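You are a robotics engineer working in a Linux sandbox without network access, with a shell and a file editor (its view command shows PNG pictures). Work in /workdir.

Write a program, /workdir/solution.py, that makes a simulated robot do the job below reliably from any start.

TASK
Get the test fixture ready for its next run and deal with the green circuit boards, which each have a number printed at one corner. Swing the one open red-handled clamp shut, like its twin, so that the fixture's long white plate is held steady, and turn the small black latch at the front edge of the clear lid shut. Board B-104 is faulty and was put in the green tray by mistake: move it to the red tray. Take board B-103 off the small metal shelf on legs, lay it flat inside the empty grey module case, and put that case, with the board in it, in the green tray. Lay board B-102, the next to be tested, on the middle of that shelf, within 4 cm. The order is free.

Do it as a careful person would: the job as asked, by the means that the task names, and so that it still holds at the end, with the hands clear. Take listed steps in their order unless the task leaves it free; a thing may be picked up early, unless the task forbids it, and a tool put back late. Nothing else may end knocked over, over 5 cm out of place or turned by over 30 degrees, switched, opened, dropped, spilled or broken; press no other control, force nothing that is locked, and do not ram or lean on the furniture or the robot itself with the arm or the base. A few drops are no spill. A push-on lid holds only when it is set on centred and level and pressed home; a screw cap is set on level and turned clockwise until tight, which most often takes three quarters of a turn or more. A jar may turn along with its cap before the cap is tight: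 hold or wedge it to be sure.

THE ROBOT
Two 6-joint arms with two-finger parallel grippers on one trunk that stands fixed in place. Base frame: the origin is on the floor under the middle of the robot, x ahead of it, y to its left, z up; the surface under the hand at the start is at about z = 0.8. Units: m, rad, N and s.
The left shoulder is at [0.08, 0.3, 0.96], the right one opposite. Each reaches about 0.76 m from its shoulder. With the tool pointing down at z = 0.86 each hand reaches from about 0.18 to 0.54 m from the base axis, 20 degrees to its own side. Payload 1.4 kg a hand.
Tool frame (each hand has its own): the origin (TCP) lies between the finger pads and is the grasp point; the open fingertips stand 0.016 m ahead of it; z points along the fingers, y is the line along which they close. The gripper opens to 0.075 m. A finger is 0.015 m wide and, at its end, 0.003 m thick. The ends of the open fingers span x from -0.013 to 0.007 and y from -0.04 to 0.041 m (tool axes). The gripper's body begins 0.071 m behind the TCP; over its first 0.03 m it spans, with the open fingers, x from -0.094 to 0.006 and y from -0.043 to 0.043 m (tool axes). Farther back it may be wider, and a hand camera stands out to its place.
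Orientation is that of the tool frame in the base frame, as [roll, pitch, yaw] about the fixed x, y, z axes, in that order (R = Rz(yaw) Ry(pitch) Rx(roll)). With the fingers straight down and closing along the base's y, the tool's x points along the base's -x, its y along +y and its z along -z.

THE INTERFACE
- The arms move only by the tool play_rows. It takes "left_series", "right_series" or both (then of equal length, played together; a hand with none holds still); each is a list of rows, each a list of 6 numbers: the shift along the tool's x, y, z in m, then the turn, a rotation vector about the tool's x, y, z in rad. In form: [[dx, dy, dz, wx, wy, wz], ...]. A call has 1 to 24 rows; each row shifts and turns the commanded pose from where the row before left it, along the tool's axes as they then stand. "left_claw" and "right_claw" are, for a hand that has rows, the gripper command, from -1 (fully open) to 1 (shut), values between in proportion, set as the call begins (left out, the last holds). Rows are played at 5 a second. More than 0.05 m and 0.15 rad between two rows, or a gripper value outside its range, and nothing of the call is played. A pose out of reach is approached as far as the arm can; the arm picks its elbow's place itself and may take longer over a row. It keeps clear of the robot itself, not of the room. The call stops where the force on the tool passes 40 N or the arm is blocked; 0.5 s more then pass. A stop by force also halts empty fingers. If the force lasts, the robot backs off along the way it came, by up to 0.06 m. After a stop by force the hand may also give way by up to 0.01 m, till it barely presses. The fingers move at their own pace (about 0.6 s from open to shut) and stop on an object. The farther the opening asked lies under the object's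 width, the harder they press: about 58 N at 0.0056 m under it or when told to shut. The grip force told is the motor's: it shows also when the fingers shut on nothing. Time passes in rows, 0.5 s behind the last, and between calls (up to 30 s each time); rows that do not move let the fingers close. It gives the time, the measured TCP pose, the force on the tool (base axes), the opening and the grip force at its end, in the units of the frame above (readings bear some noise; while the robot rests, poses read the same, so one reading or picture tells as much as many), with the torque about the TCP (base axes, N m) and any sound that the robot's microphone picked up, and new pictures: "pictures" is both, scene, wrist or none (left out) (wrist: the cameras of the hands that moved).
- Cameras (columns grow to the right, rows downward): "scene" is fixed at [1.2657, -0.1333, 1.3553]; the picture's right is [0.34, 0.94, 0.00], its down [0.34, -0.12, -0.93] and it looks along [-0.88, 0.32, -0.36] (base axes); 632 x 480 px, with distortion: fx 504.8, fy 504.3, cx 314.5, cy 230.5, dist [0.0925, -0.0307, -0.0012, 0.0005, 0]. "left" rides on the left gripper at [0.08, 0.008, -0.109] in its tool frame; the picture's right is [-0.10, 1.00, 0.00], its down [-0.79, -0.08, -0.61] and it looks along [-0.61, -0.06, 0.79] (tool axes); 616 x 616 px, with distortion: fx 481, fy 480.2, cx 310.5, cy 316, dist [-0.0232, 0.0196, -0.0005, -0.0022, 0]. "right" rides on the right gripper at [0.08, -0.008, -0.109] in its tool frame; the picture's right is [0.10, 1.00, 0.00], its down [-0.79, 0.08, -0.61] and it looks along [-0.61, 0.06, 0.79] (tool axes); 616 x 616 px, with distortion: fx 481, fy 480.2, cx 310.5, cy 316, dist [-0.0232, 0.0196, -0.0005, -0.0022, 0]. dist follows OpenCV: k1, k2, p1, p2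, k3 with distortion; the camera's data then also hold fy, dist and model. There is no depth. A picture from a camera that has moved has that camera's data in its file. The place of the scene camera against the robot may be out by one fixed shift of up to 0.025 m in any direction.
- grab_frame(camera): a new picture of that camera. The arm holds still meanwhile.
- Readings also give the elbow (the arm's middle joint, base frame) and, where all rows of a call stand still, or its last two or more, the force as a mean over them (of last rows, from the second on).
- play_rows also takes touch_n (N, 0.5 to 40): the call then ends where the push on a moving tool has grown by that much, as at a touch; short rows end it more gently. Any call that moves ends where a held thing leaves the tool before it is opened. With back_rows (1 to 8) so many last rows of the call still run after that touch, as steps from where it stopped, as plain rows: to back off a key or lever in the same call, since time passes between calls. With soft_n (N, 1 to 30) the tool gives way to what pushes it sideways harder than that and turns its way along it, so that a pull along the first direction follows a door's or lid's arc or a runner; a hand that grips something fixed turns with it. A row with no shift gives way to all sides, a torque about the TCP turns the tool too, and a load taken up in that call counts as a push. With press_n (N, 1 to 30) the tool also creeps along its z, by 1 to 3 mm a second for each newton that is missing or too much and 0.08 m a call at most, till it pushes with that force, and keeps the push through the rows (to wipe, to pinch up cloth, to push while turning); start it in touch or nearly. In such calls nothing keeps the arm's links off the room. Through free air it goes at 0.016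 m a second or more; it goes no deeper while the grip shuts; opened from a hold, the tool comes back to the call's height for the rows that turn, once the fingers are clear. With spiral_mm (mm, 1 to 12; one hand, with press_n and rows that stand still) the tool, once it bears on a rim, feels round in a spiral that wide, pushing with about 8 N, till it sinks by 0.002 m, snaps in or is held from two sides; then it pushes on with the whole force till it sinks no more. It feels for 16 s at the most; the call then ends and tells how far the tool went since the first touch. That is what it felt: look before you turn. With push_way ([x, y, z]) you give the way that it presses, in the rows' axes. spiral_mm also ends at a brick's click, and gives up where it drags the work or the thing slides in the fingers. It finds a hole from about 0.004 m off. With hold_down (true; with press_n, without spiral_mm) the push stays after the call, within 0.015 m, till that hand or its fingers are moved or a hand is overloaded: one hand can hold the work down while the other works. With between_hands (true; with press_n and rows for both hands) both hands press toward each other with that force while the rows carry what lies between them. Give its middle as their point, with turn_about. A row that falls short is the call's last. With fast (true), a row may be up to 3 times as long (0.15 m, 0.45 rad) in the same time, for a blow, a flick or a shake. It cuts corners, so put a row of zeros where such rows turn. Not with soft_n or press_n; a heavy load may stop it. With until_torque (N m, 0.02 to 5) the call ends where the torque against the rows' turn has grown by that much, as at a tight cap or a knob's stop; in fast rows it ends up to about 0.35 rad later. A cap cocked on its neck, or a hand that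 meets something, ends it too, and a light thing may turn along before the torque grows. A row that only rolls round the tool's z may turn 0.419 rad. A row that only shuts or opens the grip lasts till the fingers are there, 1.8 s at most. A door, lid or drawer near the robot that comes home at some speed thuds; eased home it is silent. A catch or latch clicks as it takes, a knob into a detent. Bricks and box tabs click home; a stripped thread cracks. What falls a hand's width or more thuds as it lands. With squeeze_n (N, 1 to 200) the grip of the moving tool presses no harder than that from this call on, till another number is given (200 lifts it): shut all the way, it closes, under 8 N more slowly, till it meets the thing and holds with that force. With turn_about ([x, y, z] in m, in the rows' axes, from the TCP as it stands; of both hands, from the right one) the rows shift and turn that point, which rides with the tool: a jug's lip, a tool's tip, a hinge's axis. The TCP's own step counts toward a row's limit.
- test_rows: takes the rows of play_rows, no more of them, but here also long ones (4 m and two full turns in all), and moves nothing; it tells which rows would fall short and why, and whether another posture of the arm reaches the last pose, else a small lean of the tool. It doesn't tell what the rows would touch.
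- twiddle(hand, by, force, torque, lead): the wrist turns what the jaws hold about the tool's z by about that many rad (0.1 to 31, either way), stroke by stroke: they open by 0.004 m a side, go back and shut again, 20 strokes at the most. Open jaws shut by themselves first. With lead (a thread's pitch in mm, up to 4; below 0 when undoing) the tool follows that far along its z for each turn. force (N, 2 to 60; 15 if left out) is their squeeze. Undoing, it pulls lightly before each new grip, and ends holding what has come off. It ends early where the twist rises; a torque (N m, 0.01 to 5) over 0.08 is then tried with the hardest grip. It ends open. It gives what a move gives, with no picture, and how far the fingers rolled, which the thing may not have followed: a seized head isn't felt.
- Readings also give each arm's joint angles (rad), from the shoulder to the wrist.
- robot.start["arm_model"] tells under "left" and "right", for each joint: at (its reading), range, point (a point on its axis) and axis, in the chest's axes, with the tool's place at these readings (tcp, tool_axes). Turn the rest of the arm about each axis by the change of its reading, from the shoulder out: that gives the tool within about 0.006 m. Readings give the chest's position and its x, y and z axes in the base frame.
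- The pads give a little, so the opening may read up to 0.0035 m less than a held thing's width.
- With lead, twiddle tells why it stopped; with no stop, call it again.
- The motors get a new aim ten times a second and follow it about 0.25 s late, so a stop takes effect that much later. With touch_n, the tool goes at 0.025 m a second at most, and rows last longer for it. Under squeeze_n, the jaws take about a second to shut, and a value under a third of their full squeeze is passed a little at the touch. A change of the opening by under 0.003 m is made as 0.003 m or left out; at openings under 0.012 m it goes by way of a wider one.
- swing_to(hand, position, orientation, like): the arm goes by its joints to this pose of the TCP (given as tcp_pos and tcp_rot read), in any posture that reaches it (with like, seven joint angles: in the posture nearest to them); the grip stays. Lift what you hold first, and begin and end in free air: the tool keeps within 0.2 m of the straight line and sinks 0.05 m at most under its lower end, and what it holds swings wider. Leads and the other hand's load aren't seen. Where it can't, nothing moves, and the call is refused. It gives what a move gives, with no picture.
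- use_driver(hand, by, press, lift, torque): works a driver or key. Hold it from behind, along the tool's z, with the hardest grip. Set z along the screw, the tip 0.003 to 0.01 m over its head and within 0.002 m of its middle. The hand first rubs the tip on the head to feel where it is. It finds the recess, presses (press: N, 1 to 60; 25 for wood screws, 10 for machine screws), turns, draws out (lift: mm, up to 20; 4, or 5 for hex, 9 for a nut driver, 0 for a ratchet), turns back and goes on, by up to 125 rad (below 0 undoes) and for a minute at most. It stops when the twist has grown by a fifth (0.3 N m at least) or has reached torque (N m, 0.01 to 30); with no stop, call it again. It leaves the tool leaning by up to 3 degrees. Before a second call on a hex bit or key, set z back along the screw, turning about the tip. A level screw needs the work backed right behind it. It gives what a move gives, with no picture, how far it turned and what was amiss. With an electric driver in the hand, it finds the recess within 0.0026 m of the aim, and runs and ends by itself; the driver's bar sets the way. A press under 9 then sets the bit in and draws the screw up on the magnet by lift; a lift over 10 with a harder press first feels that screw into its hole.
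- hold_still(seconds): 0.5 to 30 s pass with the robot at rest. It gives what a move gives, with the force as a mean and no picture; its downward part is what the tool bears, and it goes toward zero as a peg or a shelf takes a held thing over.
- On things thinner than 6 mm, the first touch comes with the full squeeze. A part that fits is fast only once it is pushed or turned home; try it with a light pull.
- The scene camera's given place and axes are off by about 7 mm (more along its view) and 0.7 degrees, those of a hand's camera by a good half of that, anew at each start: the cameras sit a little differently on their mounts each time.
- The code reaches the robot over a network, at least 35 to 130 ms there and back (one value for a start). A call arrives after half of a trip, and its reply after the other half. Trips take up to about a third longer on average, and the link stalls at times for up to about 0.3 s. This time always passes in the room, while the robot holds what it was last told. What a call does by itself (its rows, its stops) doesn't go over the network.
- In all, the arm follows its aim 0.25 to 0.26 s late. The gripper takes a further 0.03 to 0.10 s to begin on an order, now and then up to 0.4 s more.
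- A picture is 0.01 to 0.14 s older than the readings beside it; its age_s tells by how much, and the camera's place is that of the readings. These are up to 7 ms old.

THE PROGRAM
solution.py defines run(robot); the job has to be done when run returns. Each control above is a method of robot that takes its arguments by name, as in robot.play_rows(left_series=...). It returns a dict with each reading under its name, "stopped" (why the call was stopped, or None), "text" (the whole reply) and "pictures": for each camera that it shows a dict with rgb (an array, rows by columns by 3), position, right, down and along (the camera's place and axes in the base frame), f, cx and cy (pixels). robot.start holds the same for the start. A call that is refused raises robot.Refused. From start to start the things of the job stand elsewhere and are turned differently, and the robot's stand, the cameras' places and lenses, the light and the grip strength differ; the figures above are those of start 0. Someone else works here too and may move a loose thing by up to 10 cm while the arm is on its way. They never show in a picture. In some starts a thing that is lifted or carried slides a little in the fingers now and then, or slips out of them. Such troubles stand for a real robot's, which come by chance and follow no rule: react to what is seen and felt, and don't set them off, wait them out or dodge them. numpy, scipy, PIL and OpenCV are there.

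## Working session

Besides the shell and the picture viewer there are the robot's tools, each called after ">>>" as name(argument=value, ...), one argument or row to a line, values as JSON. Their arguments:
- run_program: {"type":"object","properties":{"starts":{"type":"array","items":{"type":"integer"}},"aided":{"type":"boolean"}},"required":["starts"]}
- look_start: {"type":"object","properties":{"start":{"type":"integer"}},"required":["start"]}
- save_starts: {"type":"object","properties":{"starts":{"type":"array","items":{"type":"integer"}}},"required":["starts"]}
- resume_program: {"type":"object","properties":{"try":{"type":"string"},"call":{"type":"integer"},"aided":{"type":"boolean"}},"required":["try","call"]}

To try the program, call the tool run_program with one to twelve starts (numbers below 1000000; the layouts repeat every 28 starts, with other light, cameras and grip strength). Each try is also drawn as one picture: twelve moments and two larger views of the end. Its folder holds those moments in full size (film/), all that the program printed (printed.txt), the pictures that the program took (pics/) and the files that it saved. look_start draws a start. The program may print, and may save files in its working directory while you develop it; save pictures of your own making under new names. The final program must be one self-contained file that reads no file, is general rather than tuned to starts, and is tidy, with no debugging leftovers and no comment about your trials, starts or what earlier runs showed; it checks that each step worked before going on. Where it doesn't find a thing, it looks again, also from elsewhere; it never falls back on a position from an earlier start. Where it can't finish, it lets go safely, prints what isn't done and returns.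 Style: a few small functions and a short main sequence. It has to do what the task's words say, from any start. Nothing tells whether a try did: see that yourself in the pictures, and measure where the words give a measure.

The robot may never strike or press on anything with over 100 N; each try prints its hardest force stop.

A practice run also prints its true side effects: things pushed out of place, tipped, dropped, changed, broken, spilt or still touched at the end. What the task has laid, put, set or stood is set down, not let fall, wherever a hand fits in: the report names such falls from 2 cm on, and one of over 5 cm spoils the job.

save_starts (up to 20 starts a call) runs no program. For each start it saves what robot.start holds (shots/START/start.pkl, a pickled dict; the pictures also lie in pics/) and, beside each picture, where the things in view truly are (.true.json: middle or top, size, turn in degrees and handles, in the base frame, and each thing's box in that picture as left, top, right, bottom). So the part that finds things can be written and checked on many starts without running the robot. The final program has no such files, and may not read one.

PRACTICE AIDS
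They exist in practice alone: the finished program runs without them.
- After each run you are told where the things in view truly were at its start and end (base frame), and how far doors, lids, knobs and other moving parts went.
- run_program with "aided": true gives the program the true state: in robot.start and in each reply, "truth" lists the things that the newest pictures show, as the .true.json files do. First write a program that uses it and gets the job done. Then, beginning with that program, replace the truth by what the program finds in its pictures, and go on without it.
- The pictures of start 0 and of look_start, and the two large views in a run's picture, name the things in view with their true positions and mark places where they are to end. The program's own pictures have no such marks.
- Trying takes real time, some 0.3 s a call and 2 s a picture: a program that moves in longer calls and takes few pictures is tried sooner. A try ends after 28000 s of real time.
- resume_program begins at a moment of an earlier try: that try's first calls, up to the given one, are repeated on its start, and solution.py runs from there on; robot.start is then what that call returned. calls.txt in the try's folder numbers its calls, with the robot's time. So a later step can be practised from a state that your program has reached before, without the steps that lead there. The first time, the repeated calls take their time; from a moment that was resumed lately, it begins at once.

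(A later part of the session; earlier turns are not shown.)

```bash
cd /workdir && sed -n 900,1400p solution.py
```

```text
             width / 1000, cost + (tilt / 0.6) ** 2, tilt > 45 * DEG)
        for x, y, z, azimuth, width, cost in (BOARD_GRIPS if shape is BOARD else CASE_GRIPS)
        for flip in (0, np.pi) for tilt in np.arange(-20, 71, 10) * DEG]))


def walled(support):
    return support not in (None, "shelf")


def opening(grip):
    return grip.width + 0.014


def hover(T):
    return shift(z=0.03) @ T @ shift(z=-0.02)


def effort(arm, poses, gap, obstacles, slack=0.):
    """How awkward each tool pose is, coming from above; infinite where the hand can't get there."""
    reach = np.minimum(arm.solve(poses)[1], arm.solve(hover(poses))[1]) + slack
    cost, fine = np.full(reach.shape, np.inf), reach > 0.003
    fine[fine] = obstacles.room(arm, poses[fine], gap) + slack > 0.001
    room = obstacles.room(arm, hover(poses[fine]), gap) + slack
    cost[fine] = np.where(room > 0.004, 0.02 / reach[fine] + 0.01 / np.clip(room, 0.004, 0.03), np.inf)
    return cost


def efforts(world, shape, places, without=None):
    """The effort for each arm, grip and place of the shape."""
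    return np.array([[effort(arm, places @ grip.pose, opening(grip), obstacles) + grip.cost / 2 for grip in grips(shape)]
                     for arm, obstacles in ((arm, world.obstacles(arm, without)) for arm in world.arms)])


def spots(world, name, shape):
    """Free places to put a thing down for a while: on the table near both arms or, for a board, on the empty shelf."""
    others = [thing for other, thing in world.things.items() if other not in (name, "shelf")]
    taken = Obstacles([(thing.pose, np.c_[thing.shape.boxes.min((0, 2)), thing.shape.boxes.max((0, 2))]) for thing in others]
                      + [(world.station(), np.divide(STATION, 1000))])
    depths = world.station()[0, 3] + TABLE_EDGE + np.arange(0.05, 0.3, 0.025)
    places = np.array([shift(x, y, TABLE) @ yaw for x in depths for y in np.arange(-0.36, 0.37, 0.03) for yaw in YAWS[::2]])
    places = list(places[taken.distance(apply(places, shape.ends[:, 0])).min(1) > 0.015])
    if shape is BOARD and all(thing.height < SHELF_TOP - 0.02 for thing in others):
        places += [levelled(world.station()) @ shift(-0.034, y) @ yaw for y in (-0.03, 0.03) for yaw in YAWS]
    return np.array(places)


def plan(world, name, support, goals, failed):
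    """The arm and grip for the next move of a thing, unlike those that failed, and the spots to go by if it can't go straight to a goal."""
    thing = world.things[name]
    start, end = efforts(world, thing.shape, thing.pose[None])[..., 0], efforts(world, thing.shape, goals, name).min(-1)
    end[:, [grip.edge_on and walled(support) for grip in grips(thing.shape)]] += 6
    for arm, bad in failed:
        start[world.arms.index(arm)] += [0.7 * alike(grip.pose, bad.pose, 0.01, 0.2) + 0.5 * (grip is bad) for grip in grips(thing.shape)]
    rest = end
    if (start + end).min() > 6:
        places = spots(world, name, thing.shape)
        middle = efforts(world, thing.shape, places, name)
        detour = 0.5 + 1.5 * sum(norm(places[:, :3, 3] - T[:3, 3], axis=1) for T in (thing.pose, goals[0]))
        for _ in range(2):
            via = middle + detour + (middle + rest[..., None]).min((0, 1))
            rest = np.minimum(end, via.min(-1))
    best = np.unravel_index((start + rest).argmin(), start.shape)
    if np.isinf(start[best] + rest[best]):
        raise Trouble("no grip leads to its goal")
    return world.arms[best[0]], grips(thing.shape)[best[1]], places[via[best] < rest[best] + 0.3] if rest[best] < end[best] else None


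class Load:
    """A thing in the hand, and its pose in the tool's frame."""

    def __init__(self, name, shape, where, grip):
        self.name, self.shape, self.grip = name, shape, grip
        self.pose = self.pinched(where)

    def pinched(self, T):
        """The pose next to T in which the thing sits centred and square between the pads."""
        return pose(*(six(T @ self.grip.pose) * (1, 0, 1, 0, 1, 0)).reshape(2, 3)) @ inv(self.grip.pose)


def grips_well(arm, grip):
    return max(grip.width - 0.0045, 0.0008) < arm.gap < grip.width + 0.002


def lift(arm):
    start = arm.tool()
    arm.follow(np.concatenate([arm.between(start, shift(z=0.02) @ start, 0.007), arm.between(shift(z=0.02) @ start, hover(start), 0.01)]))


def pick(world, arm, name, grip):
    """Take a thing up, from where a last look shows it."""
    arm.open_to(opening(grip))
    world.travel(arm, hover(world.things[name].pose @ grip.pose))
    if not (world.look(arm, name) and alike(hover(world.seen[name] @ grip.pose), arm.tool(), 0.02, 0.2)):
        raise Trouble("it is no longer where it was")
    where = world.seen[name]
    arm.settle(where @ shift(z=0.02) @ grip.pose, 0.002)
    if arm.settle(where @ grip.pose, 0.0015, 2) > 0.005:
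        raise Trouble("the fingers don't get down beside it")
    arm.open_to(0)
    if not grips_well(arm, grip):
        arm.open_to(opening(grip))
        raise Trouble("the grip missed")
    arm.held = Load(name, world.things.pop(name).shape, inv(arm.tool()) @ where, grip)
    lift(arm)
    world.look(arm)


def easiest(world, arm, goals):
    """The index of the goal for the held thing that the hand gets to best."""
    poses = goals @ inv(arm.held.pose)
    cost = effort(arm, poses, opening(arm.held.grip), world.obstacles(arm), 0.004)
    if np.isinf(cost.min()):
        raise Trouble("the goal is out of reach with this grip")
    return (cost + 0.1 * norm(arm.solve(poses)[0] - arm.q, axis=1)).argmin()


def sight_past_load(world, arm, support, near):
    """Look at the support from beside the pose near, where the load hides the least of it."""
    def worth(T):
        seen = edges_in_view(world.pic, thing.shape, inv(T @ arm.lens()) @ thing.pose, blockers(world.pic, []))
        return min(seen[lengthwise].mean(), seen[~lengthwise].mean()) - norm((T - near)[:3, 3] * (1, 1, 3))

    thing, steps = world.things[support], (-0.06, -0.03, 0, 0.03, 0.06)
    lengthwise, poses = np.ptp(thing.shape.ends[..., 0], axis=1) > 0, pose(list(product(steps, steps, (0, 0.03, 0.06)))) @ near
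    poses = poses[(world.obstacles(arm).room(arm, poses, arm.gap, arm.held) > MARGIN) & (arm.solve(poses)[1] > 0.003)]
    for view in sorted([near, *poses], key=worth)[::-4][:3]:
        world.travel(arm, view)
        if world.look(arm, support):
            return
    raise Trouble(f"the {support} is no longer where it was")


def release(world, arm, z=None):
    held, arm.held = arm.held, None
    world.things[held.name] = Thing(held.shape, levelled(arm.tool() @ held.pose, z), 0.003)
    arm.open_to(opening(held.grip))
    lift(arm)
    world.look(arm, held.name)


def lower(world, arm, target):
    """Lower the load by short steps, which the joints follow best; returns how high above its target it comes to rest."""
    for height in (0.025, 0.02, 0.016, 0.012, 0.006, -0.001):
        if height > 0.015:
            world.look(arm)
        arm.go(shift(z=height) @ target(), 0.006)
        above = (arm.tool() - target())[2, 3]
        if above > height + 0.004 and height < 0.015:
            break
    return above


def place(world, arm, support, places):
    """Set the held thing down at one of the places, which are given in its support's frame (None: the base frame)."""
    def goals():
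        return levelled(world.things[support].pose) @ places if support else places

    def target():
        return goals()[goal] @ inv(arm.held.pose)

    for attempt in range(5):
        goal = easiest(world, arm, goals())
        if walled(support):
            sight_past_load(world, arm, support, hover(target()))
            goal = easiest(world, arm, goals())
        world.travel(arm, hover(target()))
        if lower(world, arm, target) < (0.006 if support == "case" else 0.013 + 0.003 * attempt * arm.held.grip.edge_on):
            return release(world, arm)
        lift(arm)
    raise Trouble("it doesn't go down into its place")


def recover(world):
    """After a trouble: see where a lost load fell, or lift the hands clear and set down what is still held."""
    world.seen = {}
    for arm in world.busy:
        if arm.held and not grips_well(arm, arm.held.grip):
            name, over_shelf = arm.held.name, SHELF.half[0] > abs((inv(world.station()) @ arm.tool() @ arm.held.pose)[:2, 3]).max()
            release(world, arm, SHELF_TOP if over_shelf else TABLE)
            return world.find(name)
        if world.obstacles(arm).room(arm, arm.tool()[None], arm.gap, arm.held)[0] < MARGIN:
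            lift(arm)
        if arm.held:
            world.look(arm)
            place(world, arm, None, spots(world, arm.held.name, arm.held.shape))


def bring(world, name, support, places, tolerance):
    """Bring a thing to one of the places in its support's frame (None: the base frame), unless it is seen there."""
    troubled, failed = False, []
    for _ in range(14):
        try:
            if troubled:
                recover(world)
            if walled(support) and not world.things[name].propped:
                world.find(support)
            world.find(name)
            goals = world.things[support].pose @ places if support else places
            off = six(inv(goals) @ world.things[name].pose)
            if ((norm(off[:, :2], axis=1) < tolerance) & (abs(off[:, 2]) < 0.004) & (abs(off[:, 5]) < 0.2)).any():
                return True
            arm, grip, between = plan(world, name, support, goals, failed[1:])
            failed.append((arm, grip))
            pick(world, arm, name, grip)
            place(world, arm, *((support, places) if between is None else (None, between)))
            troubled, failed = False, []
        except Trouble as trouble:
            print(f"{name}: {trouble}")
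            troubled = True
    put_down_here(world)
    return False


def put_down_here(world):
    """The last resort for what a hand still holds: lower it until it touches, and let go."""
    for arm in (arm for arm in world.arms if arm.held):
        with suppress(Trouble):
            arm.go(shift(z=TABLE - (arm.tool() @ arm.held.pose)[2, 3]) @ arm.tool(), 0.005, touch_n=12)
        with suppress(Trouble):
            release(world, arm)


def ready_case(world):
    """Move the empty case to where a board goes in well, if it doesn't lie so."""
    with suppress(Trouble):
        world.find("case")
    now = efforts(world, BOARD, world.things["case"].pose @ SEATS).min()
    if now > 1.35:
        places = spots(world, "case", CASE)
        ease = np.min([efforts(world, BOARD, places @ seat, "case")[:, [grip.width < 0.05 for grip in grips(BOARD)]] for seat in SEATS], (0, 1, 2))
        ease += 1.5 * norm(places[:, :3, 3] - world.things["case"].pose[:3, 3], axis=1)
        bring(world, "case", None, places[ease < ease.min() + 0.15], 0.02)


def fill_case(world):
    return bring(world, "B-103", "case", SEATS, 0.005)


def stow_case(world):
    """Put the case in the green tray, with the board as a part of it on the way."""
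    seat = inv(world.things["case"].pose) @ world.things.pop("B-103").pose
    world.things["case"].shape = FULL_CASE
    stowed = bring(world, "case", "green tray", TRAY_FLOOR @ YAWS[[0, 1, 2, 10, 11, 12, 13, 14, 22, 23]] @ shift(-0.006), 0.025)
    world.things["case"].shape, world.things["B-103"] = CASE, Thing(BOARD, world.things["case"].pose @ seat, 0.003)
    return stowed


Design = namedtuple("Design", "frame open key spheres contact flare corner surplus lean")
LEVERS = {"clamp": Design(shift(.19, .131, -.061) @ turn(1, -90 * DEG), 58 * DEG, (4, -4, 0, 0),
                          [(55, -10.2, 0, 1), (55, 0.2, 0, 1), (55, -5, -4, 1), (55, -5, 4, 1), (84.3, -5, 0, 8.3)],
                          (73, 3.3, 0), 13, (93, 4), 0.015, 0.055),
          "latch": Design(shift(.0875, -.28, -.021) @ turn(2, np.pi), 90 * DEG, (-0.6, -0.6, -0.6, 1.2),
                          [(x, y, z, 2.2) for x in (-3.6, 20.3) for y in (-.5, .5) for z in (-3.3, 3.3)],
                          (18, 2.7, -5), 0, (23, 5.5), 0, 0.02)}
CIRCLE = turn(2, np.arange(0, 360, 15) * DEG)[:, :3, 0]
GAP, OPEN_FINGERTIP = 0.008, (6, -40.5, 16)


def outline_kernel(points):
    """A filter for the contrast across the hull of points (px from its middle)."""
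    mask = cv2.fillConvexPoly(np.zeros((483, 483), np.float32), cv2.convexHull(np.int32(48 * points + 16 * 241)), 1, shift=4)
    mask = cv2.resize(mask, (161, 161), interpolation=cv2.INTER_AREA)
    kernel = mask - cv2.GaussianBlur(mask, (0, 0), 3)
    return 2 * kernel / abs(kernel).sum()


class Lever:
    """A handle that turns about its frame's z axis and is shut at the angle zero."""

    def __init__(self, world, name):
        self.world, self.name, self.design = world, name, LEVERS[name]
        self.angle, self.surplus, self.opening = self.design.open, self.design.surplus, 0
        self.pushed, self.watcher, self.failed = False, None, []

    @property
    def frame(self):
        return self.world.station() @ self.design.frame

    def match(self, pic, slack):
        """Score, angle and shift (camera frame) that lay the grip's outline best on the picture."""
        key = np.clip(pic.rgb / pic.white @ self.design.key[:3] + self.design.key[3], 0, 1).astype(np.float32)
        spheres, found = np.divide(self.design.spheres, 1000), []
        angles, twists = (np.arange(-4 * DEG, self.design.open + 0.1, 2 * DEG), [0]) if self.pushed else ([self.angle], (-0.06, 0, 0.06))
        for angle, twist in product(angles, twists):
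            centres = apply(inv(pic.camera()) @ self.frame @ turn(2, angle), spheres[:, :3])
            middle = centres.mean(0)
            window = cv2.getRectSubPix(key, (301, 301), tuple(pic.project(middle)))
            aside = np.moveaxis(np.mgrid[-70:71, -70:71][::-1], 0, -1) / np.diag(pic.K)[:2] * middle[2]
            for depth in np.linspace(-1.5, 1.5, 13) * slack:
                away = middle / norm(middle) * depth
                rim = pic.project(centres + away + CIRCLE[:, None] * spheres[:, 3:]).reshape(-1, 2) - pic.project(middle)
                score = cv2.matchTemplate(window, outline_kernel(rim @ turn(2, twist)[:2, :2]), cv2.TM_CCORR) - 0.015 * ((aside ** 2).sum(2) + depth ** 2) / slack ** 2
                found.append((score.max(), angle, away + (*aside.reshape(-1, 2)[score.argmax()], 0)))
        return max(found, key=lambda f: f[0])

    def measure(self, arm):
        """Take a picture, and correct the lever's angle and the station's place, as this arm finds it."""
        pic = arm.picture()
        score, angle, offset = self.match(pic, 0.005 if arm is self.watcher else 0.01)
        if score < 0.25:
            raise Trouble("it is not to be seen")
        self.world.drift = self.world.drift + pic.camera()[:3, :3] @ offset
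        self.angle, self.watcher = max(angle, 0), arm

    def pushing(self, arm, stances, angles, gap=0.):
        """For each stance and angle: the tool pose with a fingertip a gap behind the grip, and how flawed (m) the touch is.

        A stance is the tool's azimuth, tilt and roll at the stop, and how much less it tilts for each radian that the lever is open.
        """
        (azimuth, tilt, roll, easing), angles = np.moveaxis(stances[..., None], -2, 0), np.array(angles)
        frames, (x, y, z), (end, top) = self.frame @ turn(2, angles), self.design.contact, self.design.corner
        local = at((0, 0, 0), inv(frames) @ aim(azimuth, tilt - easing * angles, roll))
        finger = np.array([OPEN_FINGERTIP] if self.opening else finger_points(0))[:, :3]
        points, tip = apply(local, finger), finger[:, 2] == 16
        x = x + self.design.flare * np.sin(angles) - points[..., tip, 0].mean(-1)
        z = z - 1000 * self.surplus - points[..., tip, 2].min(-1)
        lead = np.where((points[..., 0] < end - x[..., None]) & (points[..., 2] < top - z[..., None]) | tip, points[..., 1], np.inf).min(-1)
        level = frames[:, :3, 1] * (1, 1, 0)
        behind = pose(level * (gap / (level ** 2).sum(1))[:, None])
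        poses = behind @ frames @ at(np.stack([x, y - lead, z], -1) / 1000, local)
        short = np.clip(0.004 - arm.solve(poses)[1], 0, self.surplus + 0.005)
        return pose(short[..., None] * self.frame[:3, 2]) @ poses, short + (points[..., tip, 1].min(-1) - lead) / 1000

    def behind(self, arm, stance, angle, gap=GAP):
        return self.pushing(arm, stance, [angle], gap)[0][0]


def drawn_back(T):
    return T @ shift(-0.015, 0, -0.07)


def plan_push(lever, arms):
    """The arm and stance that push the lever best, and the angle as far as which they reach."""
    grid = np.array(list(product(np.arange(-42, 43, 6) * DEG, np.arange(30, 103, 6) * DEG, np.arange(-105, 106, 15) * DEG, (0, 0.1, 0.2))))
    angles, world, options = np.linspace(lever.angle, 0, 6), lever.world, []
    for arm, batch in product(arms, np.array_split(grid, 15)):
        stances = batch + (bearing(arm, lever.frame[:3, 3]), 0, 0, 0)
        poses, flaw = lever.pushing(arm, stances, np.r_[angles[0], angles, 0], np.r_[GAP, 0 * angles, -lever.design.surplus / 2])
        (q, reach), room = arm.solve(poses), world.obstacles(arm, lever.name).room(arm, poses, lever.opening, sag=0.008)
        fine = np.logical_and.accumulate((room > 0.001) & (world.obstacles(arm).room(arm, drawn_back(poses[:, :1]), lever.opening) > MARGIN), 1)
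        cost = np.where(fine, 0.08 / (reach.clip(0) + 0.008) + 0.02 / np.minimum(room, 0.02) + 350 * flaw, 35).mean(1)
        cost += 3 * poses[:, -1, :3, 2] @ lever.frame[:3, 2] + 0.2 * norm(q[:, 0] - arm.q, axis=1)
        cost += sum(penalty * (norm(stances - stance, axis=1) < 0.4) for stance, penalty in lever.failed)
        best = cost.argmin()
        options.append((cost[best], arm, stances[best], angles[fine[best, 1:-1]]))
    _, arm, stance, reached = min(options, key=lambda option: option[0])
    if len(reached) < 2:
        raise Trouble("it is out of reach")
    return arm, stance, reached[-1]


def push(arm, lever, stance, end):
    """Lead the fingertip along the lever's arc, as far as the angle end."""
    for T in lever.pushing(arm, stance, np.linspace(lever.angle, end, 2 + int((lever.angle - end) / 0.15)))[0]:
        arm.go(T, 0.006)
        if (arm.tool() - T)[:3, 3] @ lever.frame[:3, 1] > 0.016:
            lever.failed.append((stance, 2))
            raise Trouble("something holds the hand back")


def press_home(arm, lever, stance, clicks):
    """Lean on the lever at its stop; returns whether that stop is felt."""
    lean = 0
    for gap in -0.004, -0.008, -0.011, *[-0.014] * 6:
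        T, enough = lever.behind(arm, stance, 0, gap), lever.design.lean * (0.2 if arm.clicks > clicks else 1)
        arm.go(T, 0.006)
        lean += max((arm.tool() - T)[:3, 3] @ lever.frame[:3, 1], 0)
        if lean > enough:
            return True
    return False


def aim_deeper(arm, lever, stance):
    """For the next stroke; at the edge of reach, open the fingers, whose tips then get farther, and try the other least bend."""
    if arm.solve(lever.behind(arm, stance, 0, 0))[1] < 0.005:
        lever.opening, arm.least_bend = 0.075, sum(LEAST_BENDS) - arm.least_bend
    lever.failed.append((stance, 0.5))
    lever.surplus = min(1.4 * lever.surplus, 0.03)


def stroke(world, arm, lever):
    """Come up behind the lever, push it and draw back; returns the signs that it is home: a firm stop, and a click."""
    arm.open_to(lever.opening)
    world.travel(arm, drawn_back(lever.behind(arm, plan_push(lever, [arm])[1], lever.angle)))
    lever.measure(arm)
    _, stance, end = plan_push(lever, [arm])
    world.travel(arm, drawn_back(lever.behind(arm, stance, lever.angle)))
    clicks, lever.pushed = arm.clicks, True
    try:
        arm.settle(lever.behind(arm, stance, lever.angle), 0.002)
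        push(arm, lever, stance, end)
        clear = lever.behind(arm, stance, end)
        firm = not end and press_home(arm, lever, stance, clicks)
        arm.settle(clear, 0.004, 6)
    finally:
        arm.go(drawn_back(arm.tool()), 0.012)
    if not firm:
        aim_deeper(arm, lever, stance)
    return firm + (arm.clicks > clicks)


def shut(world, name):
    """Push a lever until it is heard or felt, and also seen, to be at its stop."""
    lever, signs, done = Lever(world, name), 0, False
    for attempt in range(8):
        try:
            arm = plan_push(lever, world.arms)[0]
            if arm is not lever.watcher:
                world.calibrate_on_shelf(arm)
                grip = apply(lever.frame @ turn(2, lever.angle), np.divide(lever.design.contact, 1000))
                world.travel(arm, best_view(arm, grip, 0.25, world.obstacles(arm), 0.5 * (attempt % 3 - 1) * (attempt > 0))[1])
                lever.measure(arm)
            signs += stroke(world, arm, lever)
            lever.measure(arm)
            done = lever.angle < 7 * DEG and signs + (lever.angle < 3 * DEG) >= (3 if attempt < 3 else 2)
        except Trouble as trouble:
            print(f"{name}: {trouble}")
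            lever.watcher = None
        if done:
            break
    world.drift = np.zeros(3)
    for arm in world.arms:
        arm.least_bend = LEAST_BENDS[0]
    return done


def get_bearings(world):
    for shifted in (0, 9, -9, 4):
        try:
            world.survey(shifted)
            return True
        except Trouble as trouble:
            print(trouble)
    return False


def sort_boards(world):
    """See to B-104, B-103 and the case; what is seen to be in its place stays untouched."""
    world.seen = {}
    rejected, filled = bring(world, "B-104", "red tray", TRAY_FLOOR @ YAWS, 0.03), fill_case(world)
    return {"B-104 in the red tray": rejected, "B-103 in the case": filled, "the case in the green tray": rejected and filled and stow_case(world)}


def run(robot):
    world = World(robot)
    if not get_bearings(world):
        return print("Not done: the whole job.")
    ready_case(world)
    sort_boards(world)
    done = {f"the {name} shut": shut(world, name) for name in LEVERS}
    done.update(sort_boards(world))
    done["B-102 on the shelf"] = done["B-103 in the case"] and bring(world, "B-102", "shelf", YAWS, 0.02)
    with suppress(Trouble):
        world.travel(world.busy[0], home(world.busy[0]))
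    print("All done." if all(done.values()) else "Not done: " + ", ".join(step for step in done if not done[step]) + ".")
```

>>> run_program(
  starts=[364,365,366,367,368,369],
)

```text
start 364: the program ran to its end; ended at 567 s after 297 calls; force stops 0; side effects: none; picture: runs/054_start364/film.png
truly, at the start (base frame, m): console-side clamp lever middle [0.78, 0.391, 0.932], turned to 58.0 degrees (shut 0.0, open 58.0); lid latch middle [0.677, -0.066, 0.936], turned to 90.0 degrees (shut 0.0, open 90.0); circuit board middle [0.4, -0.03, 0.813], turned 90.0 degrees; red tray top [0.321, 0.405, 0.803], turned 18.0 degrees; circuit board middle [0.605, 0.225, 0.97], turned -19.0 degrees; grey module case middle [0.417, 0.193, 0.807], turned -50.0 degrees; green tray top [0.4, -0.03, 0.803], turned 90.0 degrees; circuit board middle [0.279, 0.175, 0.809], turned 115.0 degrees; pick-off shelf top [0.59, 0.226, 0.961], turned 90.0 degrees; reject tray middle [0.321, 0.405, 0.811], turned 18.0 degrees; grey case cover middle [0.55, -0.285, 0.806], turned 94.0 degrees; electronics module middle [0.562, 0.385, 0.81], turned 93.0 degrees; module cover middle [0.57, 0.385, 0.818], turned 93.0 degrees; programming plug middle [0.5, 0.495, 0.847], turned 90.0 degrees; programming lead middle [0.622, 0.423, 0.813]; flash button middle [0.502, 0.548, 0.835], slid to -0.0 (shut 0.0, open 0.004)
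truly, at the end (base frame, m): console-side clamp lever middle [0.78, 0.343, 0.955], turned to -0.0 degrees (shut 0.0, open 58.0); lid latch middle [0.677, -0.065, 0.936], turned to -0.0 degrees (shut 0.0, open 90.0); circuit board middle [0.319, 0.409, 0.813], turned 169.0 degrees; red tray top [0.321, 0.405, 0.803], turned 18.0 degrees; circuit board middle [0.402, -0.03, 0.815], turned 180.0 degrees; grey module case middle [0.408, -0.031, 0.811], turned -90.0 degrees; green tray top [0.4, -0.03, 0.803], turned 90.0 degrees; circuit board middle [0.587, 0.215, 0.97], turned 165.0 degrees; pick-off shelf top [0.59, 0.226, 0.961], turned 90.0 degrees; reject tray middle [0.321, 0.405, 0.811], turned 18.0 degrees; programming plug middle [0.5, 0.495, 0.847], turned 90.0 degrees; flash button middle [0.502, 0.548, 0.835], slid to -0.0 (shut 0.0, open 0.004); emergency stop button middle [0.51, 0.635, 0.886], slid to 0.0 (shut 0.0, open 0.008); module cover middle [0.57, 0.385, 0.818], turned 93.0 degrees; electronics module middle [0.562, 0.385, 0.81], turned 93.0 degrees; grey case cover middle [0.55, -0.285, 0.806], turned 94.0 degrees
truly, parts that move: console-side clamp lever turns from 0 (shut) to 58 (open) degrees: 58 at the start, -0 to 58 on the way, -0 at the end; lid latch turns from 0 (shut) to 90 (open) degrees: 90 at the start, -0 to 90 on the way, -0 at the end; flash button slides from 0 (shut) to 4 (open) mm: -0 at the start, -0 to -0 on the way, -0 at the end; emergency stop button slides from 0 (shut) to 8 (open) mm: 0 at the start, 0 to 0 on the way, 0 at the end; sprung pressure fingers slides from 0 (shut) to 3 (open) mm: 1.4 at the start, 1.4 to 1.4 on the way, 1.4 at the end; acrylic fixture lid turns from 0 (shut) to 72 (open) degrees: -0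 at the start, -0 to -0 on the way, -0 at the end; console-side clamp arm turns from 0 (shut) to 90 (open) degrees: 88 at the start, 0 to 88 on the way, 0 at the end; air regulator knob turns from 0 (shut) to 270 (open) degrees: 225 at the start, 225 to 225 on the way, 225 at the end
B-103: it is no longer where it was
All done.

start 365: the program ran to its end; ended at 625 s after 322 calls; force stops 0; side effects: none; picture: runs/054_start365/film.png
truly, at the start (base frame, m): console-side clamp lever middle [0.83, 0.241, 0.932], turned to 58.0 degrees (shut 0.0, open 58.0); lid latch middle [0.727, -0.216, 0.936], turned to 90.0 degrees (shut 0.0, open 90.0); circuit board middle [0.45, -0.18, 0.813], turned 90.0 degrees; red tray top [0.381, 0.285, 0.803], turned -116.0 degrees; circuit board middle [0.627, 0.056, 0.97], turned 5.0 degrees; grey module case middle [0.457, 0.021, 0.807], turned 99.0 degrees; green tray top [0.45, -0.18, 0.803], turned 90.0 degrees; circuit board middle [0.318, 0.0, 0.809], turned 12.0 degrees; pick-off shelf top [0.64, 0.076, 0.961], turned 90.0 degrees; reject tray middle [0.381, 0.285, 0.811], turned -116.0 degrees; pass tray middle [0.45, -0.18, 0.811], turned 90.0 degrees; programming plug middle [0.55, 0.345, 0.847], turned 90.0 degrees; electronics module middle [0.612, 0.235, 0.81], turned 93.0 degrees; module cover middle [0.62, 0.235, 0.818], turned 93.0 degrees; emergency stop button middle [0.56, 0.485, 0.886], slid to 0.0 (shut 0.0, open 0.008); grey case cover middle [0.6, -0.435, 0.806], turned 94.0 degrees
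truly, at the end (base frame, m): console-side clamp lever middle [0.83, 0.193, 0.955], turned to -0.0 degrees (shut 0.0, open 58.0); lid latch middle [0.727, -0.215, 0.936], turned to -0.0 degrees (shut 0.0, open 90.0); circuit board middle [0.379, 0.283, 0.813], turned -176.0 degrees; red tray top [0.381, 0.285, 0.803], turned -116.0 degrees; circuit board middle [0.46, -0.182, 0.815], turned -15.0 degrees; grey module case middle [0.451, -0.18, 0.811], turned 75.0 degrees; green tray top [0.45, -0.181, 0.803], turned 90.0 degrees; circuit board middle [0.638, 0.065, 0.97], turned 75.0 degrees; pick-off shelf top [0.64, 0.076, 0.961], turned 90.0 degrees; reject tray middle [0.381, 0.285, 0.811], turned -116.0 degrees; module cover middle [0.37, 0.65, 0.818], turned 90.0 degrees; electronics module middle [0.362, 0.65, 0.81], turned 90.0 degrees; emergency stop button middle [0.56, 0.485, 0.886], slid to 0.0 (shut 0.0, open 0.008); programming plug middle [0.55, 0.345, 0.847], turned 90.0 degrees; flash button middle [0.552, 0.398, 0.835], slid to -0.0 (shut 0.0, open 0.004); pass tray middle [0.45, -0.181, 0.811], turned 90.0 degrees
truly, parts that move: console-side clamp lever turns from 0 (shut) to 58 (open) degrees: 58 at the start, -0 to 58 on the way, -0 at the end; lid latch turns from 0 (shut) to 90 (open) degrees: 90 at the start, -0 to 90 on the way, -0 at the end; emergency stop button slides from 0 (shut) to 8 (open) mm: 0 at the start, 0 to 0 on the way, 0 at the end; reset button slides from 0 (shut) to 4 (open) mm: -0 at the start, -0 to -0 on the way, -0 at the end; flash button slides from 0 (shut) to 4 (open) mm: -0 at the start, -0 to -0 on the way, -0 at the end; console-side clamp arm turns from 0 (shut) to 90 (open) degrees: 88 at the start,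 0 to 88 on the way, 0 at the end; sprung pressure fingers slides from 0 (shut) to 3 (open) mm: 1.4 at the start, 1.4 to 1.4 on the way, 1.4 at the end; acrylic fixture lid turns from 0 (shut) to 72 (open) degrees: -0 at the start, -0 to -0 on the way, -0 at the end
B-104: it is no longer where it was
All done.

start 366: the program ran to its end; ended at 537 s after 284 calls; force stops 0; side effects: none; picture: runs/054_start366/film.png
truly, at the start (base frame, m): console-side clamp lever middle [0.78, 0.091, 0.932], turned to 58.0 degrees (shut 0.0, open 58.0); lid latch middle [0.677, -0.366, 0.936], turned to 90.0 degrees (shut 0.0, open 90.0); circuit board middle [0.4, -0.33, 0.813], turned 90.0 degrees; red tray top [0.316, 0.068, 0.803], turned 93.0 degrees; circuit board middle [0.615, -0.077, 0.97], turned 2.0 degrees; grey module case middle [0.42, -0.121, 0.807], turned 158.0 degrees; green tray top [0.4, -0.33, 0.803], turned 90.0 degrees; circuit board middle [0.268, -0.143, 0.809], turned -166.0 degrees; pick-off shelf top [0.59, -0.074, 0.961], turned 90.0 degrees; pass tray middle [0.4, -0.33, 0.811], turned 90.0 degrees; emergency stop button middle [0.51, 0.335, 0.886], slid to 0.0 (shut 0.0, open 0.008); flash button middle [0.502, 0.248, 0.835], slid to -0.0 (shut 0.0, open 0.004); programming plug middle [0.5, 0.195, 0.847], turned 90.0 degrees; reject tray middle [0.316, 0.068, 0.811], turned 93.0 degrees; electronics module middle [0.562, 0.085, 0.81], turned 93.0 degrees; module cover middle [0.57, 0.085, 0.818], turned 93.0 degrees
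truly, at the end (base frame, m): console-side clamp lever middle [0.78, 0.043, 0.955], turned to -0.0 degrees (shut 0.0, open 58.0); lid latch middle [0.677, -0.365, 0.936], turned to -0.0 degrees (shut 0.0, open 90.0); circuit board middle [0.317, 0.068, 0.813], turned 153.0 degrees; red tray top [0.316, 0.068, 0.803], turned 93.0 degrees; circuit board middle [0.41, -0.33, 0.815], turned -150.0 degrees; grey module case middle [0.402, -0.333, 0.811], turned 120.0 degrees; green tray top [0.401, -0.331, 0.803], turned 90.0 degrees; circuit board middle [0.588, -0.086, 0.97], turned 120.0 degrees; pick-off shelf top [0.59, -0.074, 0.961], turned 90.0 degrees; pass tray middle [0.401, -0.331, 0.811], turned 90.0 degrees; emergency stop button middle [0.51, 0.335, 0.886], slid to 0.0 (shut 0.0, open 0.008); flash button middle [0.502, 0.248, 0.835], slid to -0.0 (shut 0.0, open 0.004); programming plug middle [0.5, 0.195, 0.847], turned 90.0 degrees; grey case cover middle [0.55, -0.585, 0.806], turned 94.0 degrees; reject tray middle [0.316, 0.068, 0.811], turned 93.0 degrees
truly, parts that move: console-side clamp lever turns from 0 (shut) to 58 (open) degrees: 58 at the start, -0 to 58 on the way, -0 at the end; lid latch turns from 0 (shut) to 90 (open) degrees: 90 at the start, -0 to 90 on the way, -0 at the end; emergency stop button slides from 0 (shut) to 8 (open) mm: 0 at the start, 0 to 0 on the way, 0 at the end; flash button slides from 0 (shut) to 4 (open) mm: -0 at the start, -0 to -0 on the way, -0 at the end; reset button slides from 0 (shut) to 4 (open) mm: -0 at the start, -0 to -0 on the way, -0 at the end; start button slides from 0 (shut) to 4 (open) mm: -0 at the start, -0 to -0 on the way, -0 at the end; tester mode dial turns from 0 (shut) to 60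 (open) degrees: 0 at the start, 0 to 0 on the way, 0 at the end; tester power switch turns from 0 (shut) to 60 (open) degrees: 60 at the start, 60 to 60 on the way, 60 at the end
B-103: stopped in row 6 (right hand): the held thing left the tool; the commanded pose is now the measured one
All done.

start 367: the program ran to its end; ended at 905 s after 452 calls; force stops 1, the hardest at 51 N; side effects: none; picture: runs/054_start367/film.png
truly, at the start (base frame, m): console-side clamp lever middle [0.78, -0.009, 0.932], turned to 58.0 degrees (shut 0.0, open 58.0); lid latch middle [0.677, -0.466, 0.936], turned to 90.0 degrees (shut 0.0, open 90.0); circuit board middle [0.4, -0.43, 0.813], turned 90.0 degrees; circuit board middle [0.621, -0.197, 0.97], turned 179.0 degrees; grey module case middle [0.425, -0.211, 0.807], turned -28.0 degrees; green tray top [0.4, -0.43, 0.803], turned 90.0 degrees; circuit board middle [0.265, -0.228, 0.809], turned -57.0 degrees; pick-off shelf top [0.59, -0.174, 0.961], turned 90.0 degrees; reset button middle [0.505, 0.325, 0.867], slid to -0.0 (shut 0.0, open 0.004); start button middle [0.505, 0.365, 0.867], slid to -0.0 (shut 0.0, open 0.004); emergency stop button middle [0.51, 0.235, 0.886], slid to 0.0 (shut 0.0, open 0.008); module cover middle [0.32, 0.4, 0.818], turned 90.0 degrees; pass tray middle [0.4, -0.43, 0.811], turned 90.0 degrees; electronics module middle [0.312, 0.4, 0.81], turned 90.0 degrees; tester mode dial middle [0.575, 0.3, 0.869], turned to 0.0 degrees (shut 0.0, open 60.0); flash button middle [0.502, 0.148, 0.835], slid to -0.0 (shut 0.0, open 0.004)
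truly, at the end (base frame, m): console-side clamp lever middle [0.78, -0.017, 0.941], turned to 45.3 degrees (shut 0.0, open 58.0); lid latch middle [0.677, -0.465, 0.936], turned to 0.1 degrees (shut 0.0, open 90.0); circuit board middle [0.396, -0.432, 0.815], turned -150.0 degrees; grey module case middle [0.403, -0.429, 0.811], turned -60.0 degrees; green tray top [0.4, -0.43, 0.803], turned 90.0 degrees; circuit board middle [0.59, -0.186, 0.97], turned -75.0 degrees; pick-off shelf top [0.59, -0.174, 0.961], turned 90.0 degrees; module cover middle [0.32, 0.4, 0.818], turned 90.0 degrees; electronics module middle [0.312, 0.4, 0.81], turned 90.0 degrees; module cover middle [0.32, 0.55, 0.818], turned 90.0 degrees; electronics module middle [0.312, 0.55, 0.81], turned 90.0 degrees; pass tray middle [0.4, -0.43, 0.811], turned 90.0 degrees; start button middle [0.505, 0.365, 0.867], slid to -0.0 (shut 0.0, open 0.004); reset button middle [0.505, 0.325, 0.867], slid to -0.0 (shut 0.0, open 0.004); press ram middle [0.555, 0.525, 0.944], slid to -0.0 (shut 0.0, open 0.06); emergency stop button middle [0.51, 0.235, 0.886], slid to 0.0 (shut 0.0, open 0.008)
truly, parts that move: console-side clamp lever turns from 0 (shut) to 58 (open) degrees: 58 at the start, -0 to 58 on the way, 45.3 at the end; lid latch turns from 0 (shut) to 90 (open) degrees: 90 at the start, -0 to 90 on the way, 0.1 at the end; reset button slides from 0 (shut) to 4 (open) mm: -0 at the start, -0 to -0 on the way, -0 at the end; start button slides from 0 (shut) to 4 (open) mm: -0 at the start, -0 to -0 on the way, -0 at the end; emergency stop button slides from 0 (shut) to 8 (open) mm: 0 at the start, 0 to 0 on the way, 0 at the end; tester mode dial turns from 0 (shut) to 60 (open) degrees: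 0 at the start, 0 to 0 on the way, 0 at the end; flash button slides from 0 (shut) to 4 (open) mm: -0 at the start, -0 to -0 on the way, -0 at the end; press lever turns from 0 (shut) to 100 (open) degrees: -0 at the start, -0 to -0 on the way, -0 at the end
B-103: it is no longer where it was
clamp: stopped in row 11 (right hand): the arm was blocked (hand on something outside); the commanded pose is now the measured one
clamp: stopped in row 5 (right hand): the arm was blocked (hand on something outside); the commanded pose is now the measured one
clamp: stopped in row 12 (right hand): the arm was blocked (hand on something outside); the commanded pose is now the measured one
clamp: stopped in row 15 (right hand): the force on the tool passed its limit at 51 N (the readings are from after the stop); the commanded pose is now the measured one
clamp: stopped in row 11 (right hand): the arm was blocked (hand on something outside); the commanded pose is now the measured one
Not done: the clamp shut.

start 368: the program ran to its end; ended at 445 s after 243 calls; force stops 0; side effects: none; picture: runs/054_start368/film.png
truly, at the start (base frame, m): console-side clamp lever middle [0.78, 0.391, 0.932], turned to 58.0 degrees (shut 0.0, open 58.0); lid latch middle [0.677, -0.066, 0.936], turned to 90.0 degrees (shut 0.0, open 90.0); circuit board middle [0.4, -0.03, 0.813], turned 90.0 degrees; red tray top [0.339, 0.386, 0.803], turned -81.0 degrees; circuit board middle [0.619, 0.189, 0.97], turned -99.0 degrees; grey module case middle [0.404, 0.174, 0.807], turned -89.0 degrees; circuit board middle [0.242, 0.151, 0.809], turned 51.0 degrees; pick-off shelf top [0.59, 0.226, 0.961], turned 90.0 degrees; reject tray middle [0.339, 0.386, 0.811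], turned -81.0 degrees; grey case cover middle [0.55, -0.285, 0.806], turned 94.0 degrees; electronics module middle [0.562, 0.385, 0.81], turned 93.0 degrees; module cover middle [0.57, 0.385, 0.818], turned 93.0 degrees; programming plug middle [0.5, 0.495, 0.847], turned 90.0 degrees; programming lead middle [0.622, 0.423, 0.813]; flash button middle [0.502, 0.548, 0.835], slid to -0.0 (shut 0.0, open 0.004); pass tray middle [0.4, -0.03, 0.811], turned 90.0 degrees
truly, at the end (base frame, m): console-side clamp lever middle [0.78, 0.343, 0.955], turned to -0.0 degrees (shut 0.0, open 58.0); lid latch middle [0.677, -0.065, 0.936], turned to -0.0 degrees (shut 0.0, open 90.0); circuit board middle [0.337, 0.39, 0.813], turned 129.0 degrees; red tray top [0.339, 0.386, 0.803], turned -81.0 degrees; circuit board middle [0.397, -0.029, 0.815], turned 165.0 degrees; grey module case middle [0.403, -0.031, 0.811], turned -105.0 degrees; green tray top [0.4, -0.03, 0.803], turned 90.0 degrees; circuit board middle [0.588, 0.215, 0.97], turned 165.0 degrees; pick-off shelf top [0.59, 0.226, 0.961], turned 90.0 degrees; reject tray middle [0.339, 0.386, 0.811], turned -81.0 degrees; programming plug middle [0.5, 0.495, 0.847], turned 90.0 degrees; flash button middle [0.502, 0.548, 0.835], slid to -0.0 (shut 0.0, open 0.004); emergency stop button middle [0.51, 0.635, 0.886], slid to 0.0 (shut 0.0, open 0.008); grey case cover middle [0.55, -0.285, 0.806], turned 94.0 degrees; module cover middle [0.57, 0.385, 0.818], turned 93.0 degrees; electronics module middle [0.562, 0.385, 0.81], turned 93.0 degrees
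truly, parts that move: console-side clamp lever turns from 0 (shut) to 58 (open) degrees: 58 at the start, -0 to 58 on the way, -0 at the end; lid latch turns from 0 (shut) to 90 (open) degrees: 90 at the start, -0 to 90 on the way, -0 at the end; flash button slides from 0 (shut) to 4 (open) mm: -0 at the start, -0 to -0 on the way, -0 at the end; emergency stop button slides from 0 (shut) to 8 (open) mm: 0 at the start, 0 to 0 on the way, 0 at the end; console-side clamp arm turns from 0 (shut) to 90 (open) degrees: 88 at the start, 0 to 88 on the way, 0 at the end; sprung pressure fingers slides from 0 (shut) to 3 (open) mm: 1.4 at the start, 1.4 to 1.4 on the way, 1.4 at the end; acrylic fixture lid turns from 0 (shut) to 72 (open) degrees: -0 at the start, -0 to -0 on the way, -0 at the end; air regulator knob turns from 0 (shut) to 270 (open) degrees: 225 at the start, 225 to 225 on the way, 225 at the end
All done.

start 369: the program ran to its end; ended at 501 s after 273 calls; force stops 0; side effects: none; picture: runs/054_start369/film.png
truly, at the start (base frame, m): console-side clamp lever middle [0.78, 0.291, 0.932], turned to 58.0 degrees (shut 0.0, open 58.0); lid latch middle [0.677, -0.166, 0.936], turned to 90.0 degrees (shut 0.0, open 90.0); circuit board middle [0.4, -0.13, 0.813], turned 90.0 degrees; red tray top [0.341, 0.348, 0.803], turned 26.0 degrees; circuit board middle [0.602, 0.096, 0.97], turned 43.0 degrees; grey module case middle [0.417, 0.06, 0.807], turned -113.0 degrees; green tray top [0.4, -0.13, 0.803], turned 90.0 degrees; circuit board middle [0.253, 0.055, 0.809], turned 160.0 degrees; pick-off shelf top [0.59, 0.126, 0.961], turned 90.0 degrees; reject tray middle [0.341, 0.348, 0.811], turned 26.0 degrees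; programming plug middle [0.5, 0.395, 0.847], turned 90.0 degrees; electronics module middle [0.562, 0.285, 0.81], turned 93.0 degrees; module cover middle [0.57, 0.285, 0.818], turned 93.0 degrees; flash button middle [0.502, 0.448, 0.835], slid to -0.0 (shut 0.0, open 0.004); grey case cover middle [0.55, -0.385, 0.806], turned 94.0 degrees; pass tray middle [0.4, -0.13, 0.811], turned 90.0 degrees
truly, at the end (base frame, m): console-side clamp lever middle [0.78, 0.243, 0.955], turned to -0.0 degrees (shut 0.0, open 58.0); lid latch middle [0.677, -0.165, 0.936], turned to -0.0 degrees (shut 0.0, open 90.0); circuit board middle [0.343, 0.35, 0.813], turned 161.0 degrees; red tray top [0.341, 0.348, 0.803], turned 26.0 degrees; circuit board middle [0.396, -0.13, 0.815], turned -15.0 degrees; grey module case middle [0.403, -0.132, 0.811], turned -105.0 degrees; green tray top [0.4, -0.13, 0.803], turned 90.0 degrees; circuit board middle [0.588, 0.114, 0.97], turned -120.0 degrees; pick-off shelf top [0.59, 0.126, 0.961], turned 90.0 degrees; reject tray middle [0.341, 0.348, 0.811], turned 26.0 degrees; programming plug middle [0.5, 0.395, 0.847], turned 90.0 degrees; flash button middle [0.502, 0.448, 0.835], slid to -0.0 (shut 0.0, open 0.004); emergency stop button middle [0.51, 0.535, 0.886], slid to 0.0 (shut 0.0, open 0.008); module cover middle [0.32, 0.7, 0.818], turned 90.0 degrees; electronics module middle [0.312, 0.7, 0.81], turned 90.0 degrees; reset button middle [0.505, 0.625, 0.867], slid to -0.0 (shut 0.0, open 0.004)
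truly, parts that move: console-side clamp lever turns from 0 (shut) to 58 (open) degrees: 58 at the start, -0 to 58 on the way, -0 at the end; lid latch turns from 0 (shut) to 90 (open) degrees: 90 at the start, -0 to 90 on the way, -0 at the end; flash button slides from 0 (shut) to 4 (open) mm: -0 at the start, -0 to -0 on the way, -0 at the end; emergency stop button slides from 0 (shut) to 8 (open) mm: 0 at the start, 0 to 0 on the way, 0 at the end; reset button slides from 0 (shut) to 4 (open) mm: -0 at the start, -0 to -0 on the way, -0 at the end; sprung pressure fingers slides from 0 (shut) to 3 (open) mm: 1.4 at the start, 1.4 to 1.4 on the way, 1.4 at the end; acrylic fixture lid turns from 0 (shut) to 72 (open) degrees: -0 at the start, -0 to -0 on the way, -0 at the end; console-side clamp arm turns from 0 (shut) to 90 (open) degrees: 88 at the start, 0 to 88 on the way, 0 at the end
B-104: it is no longer where it was
All done.
```

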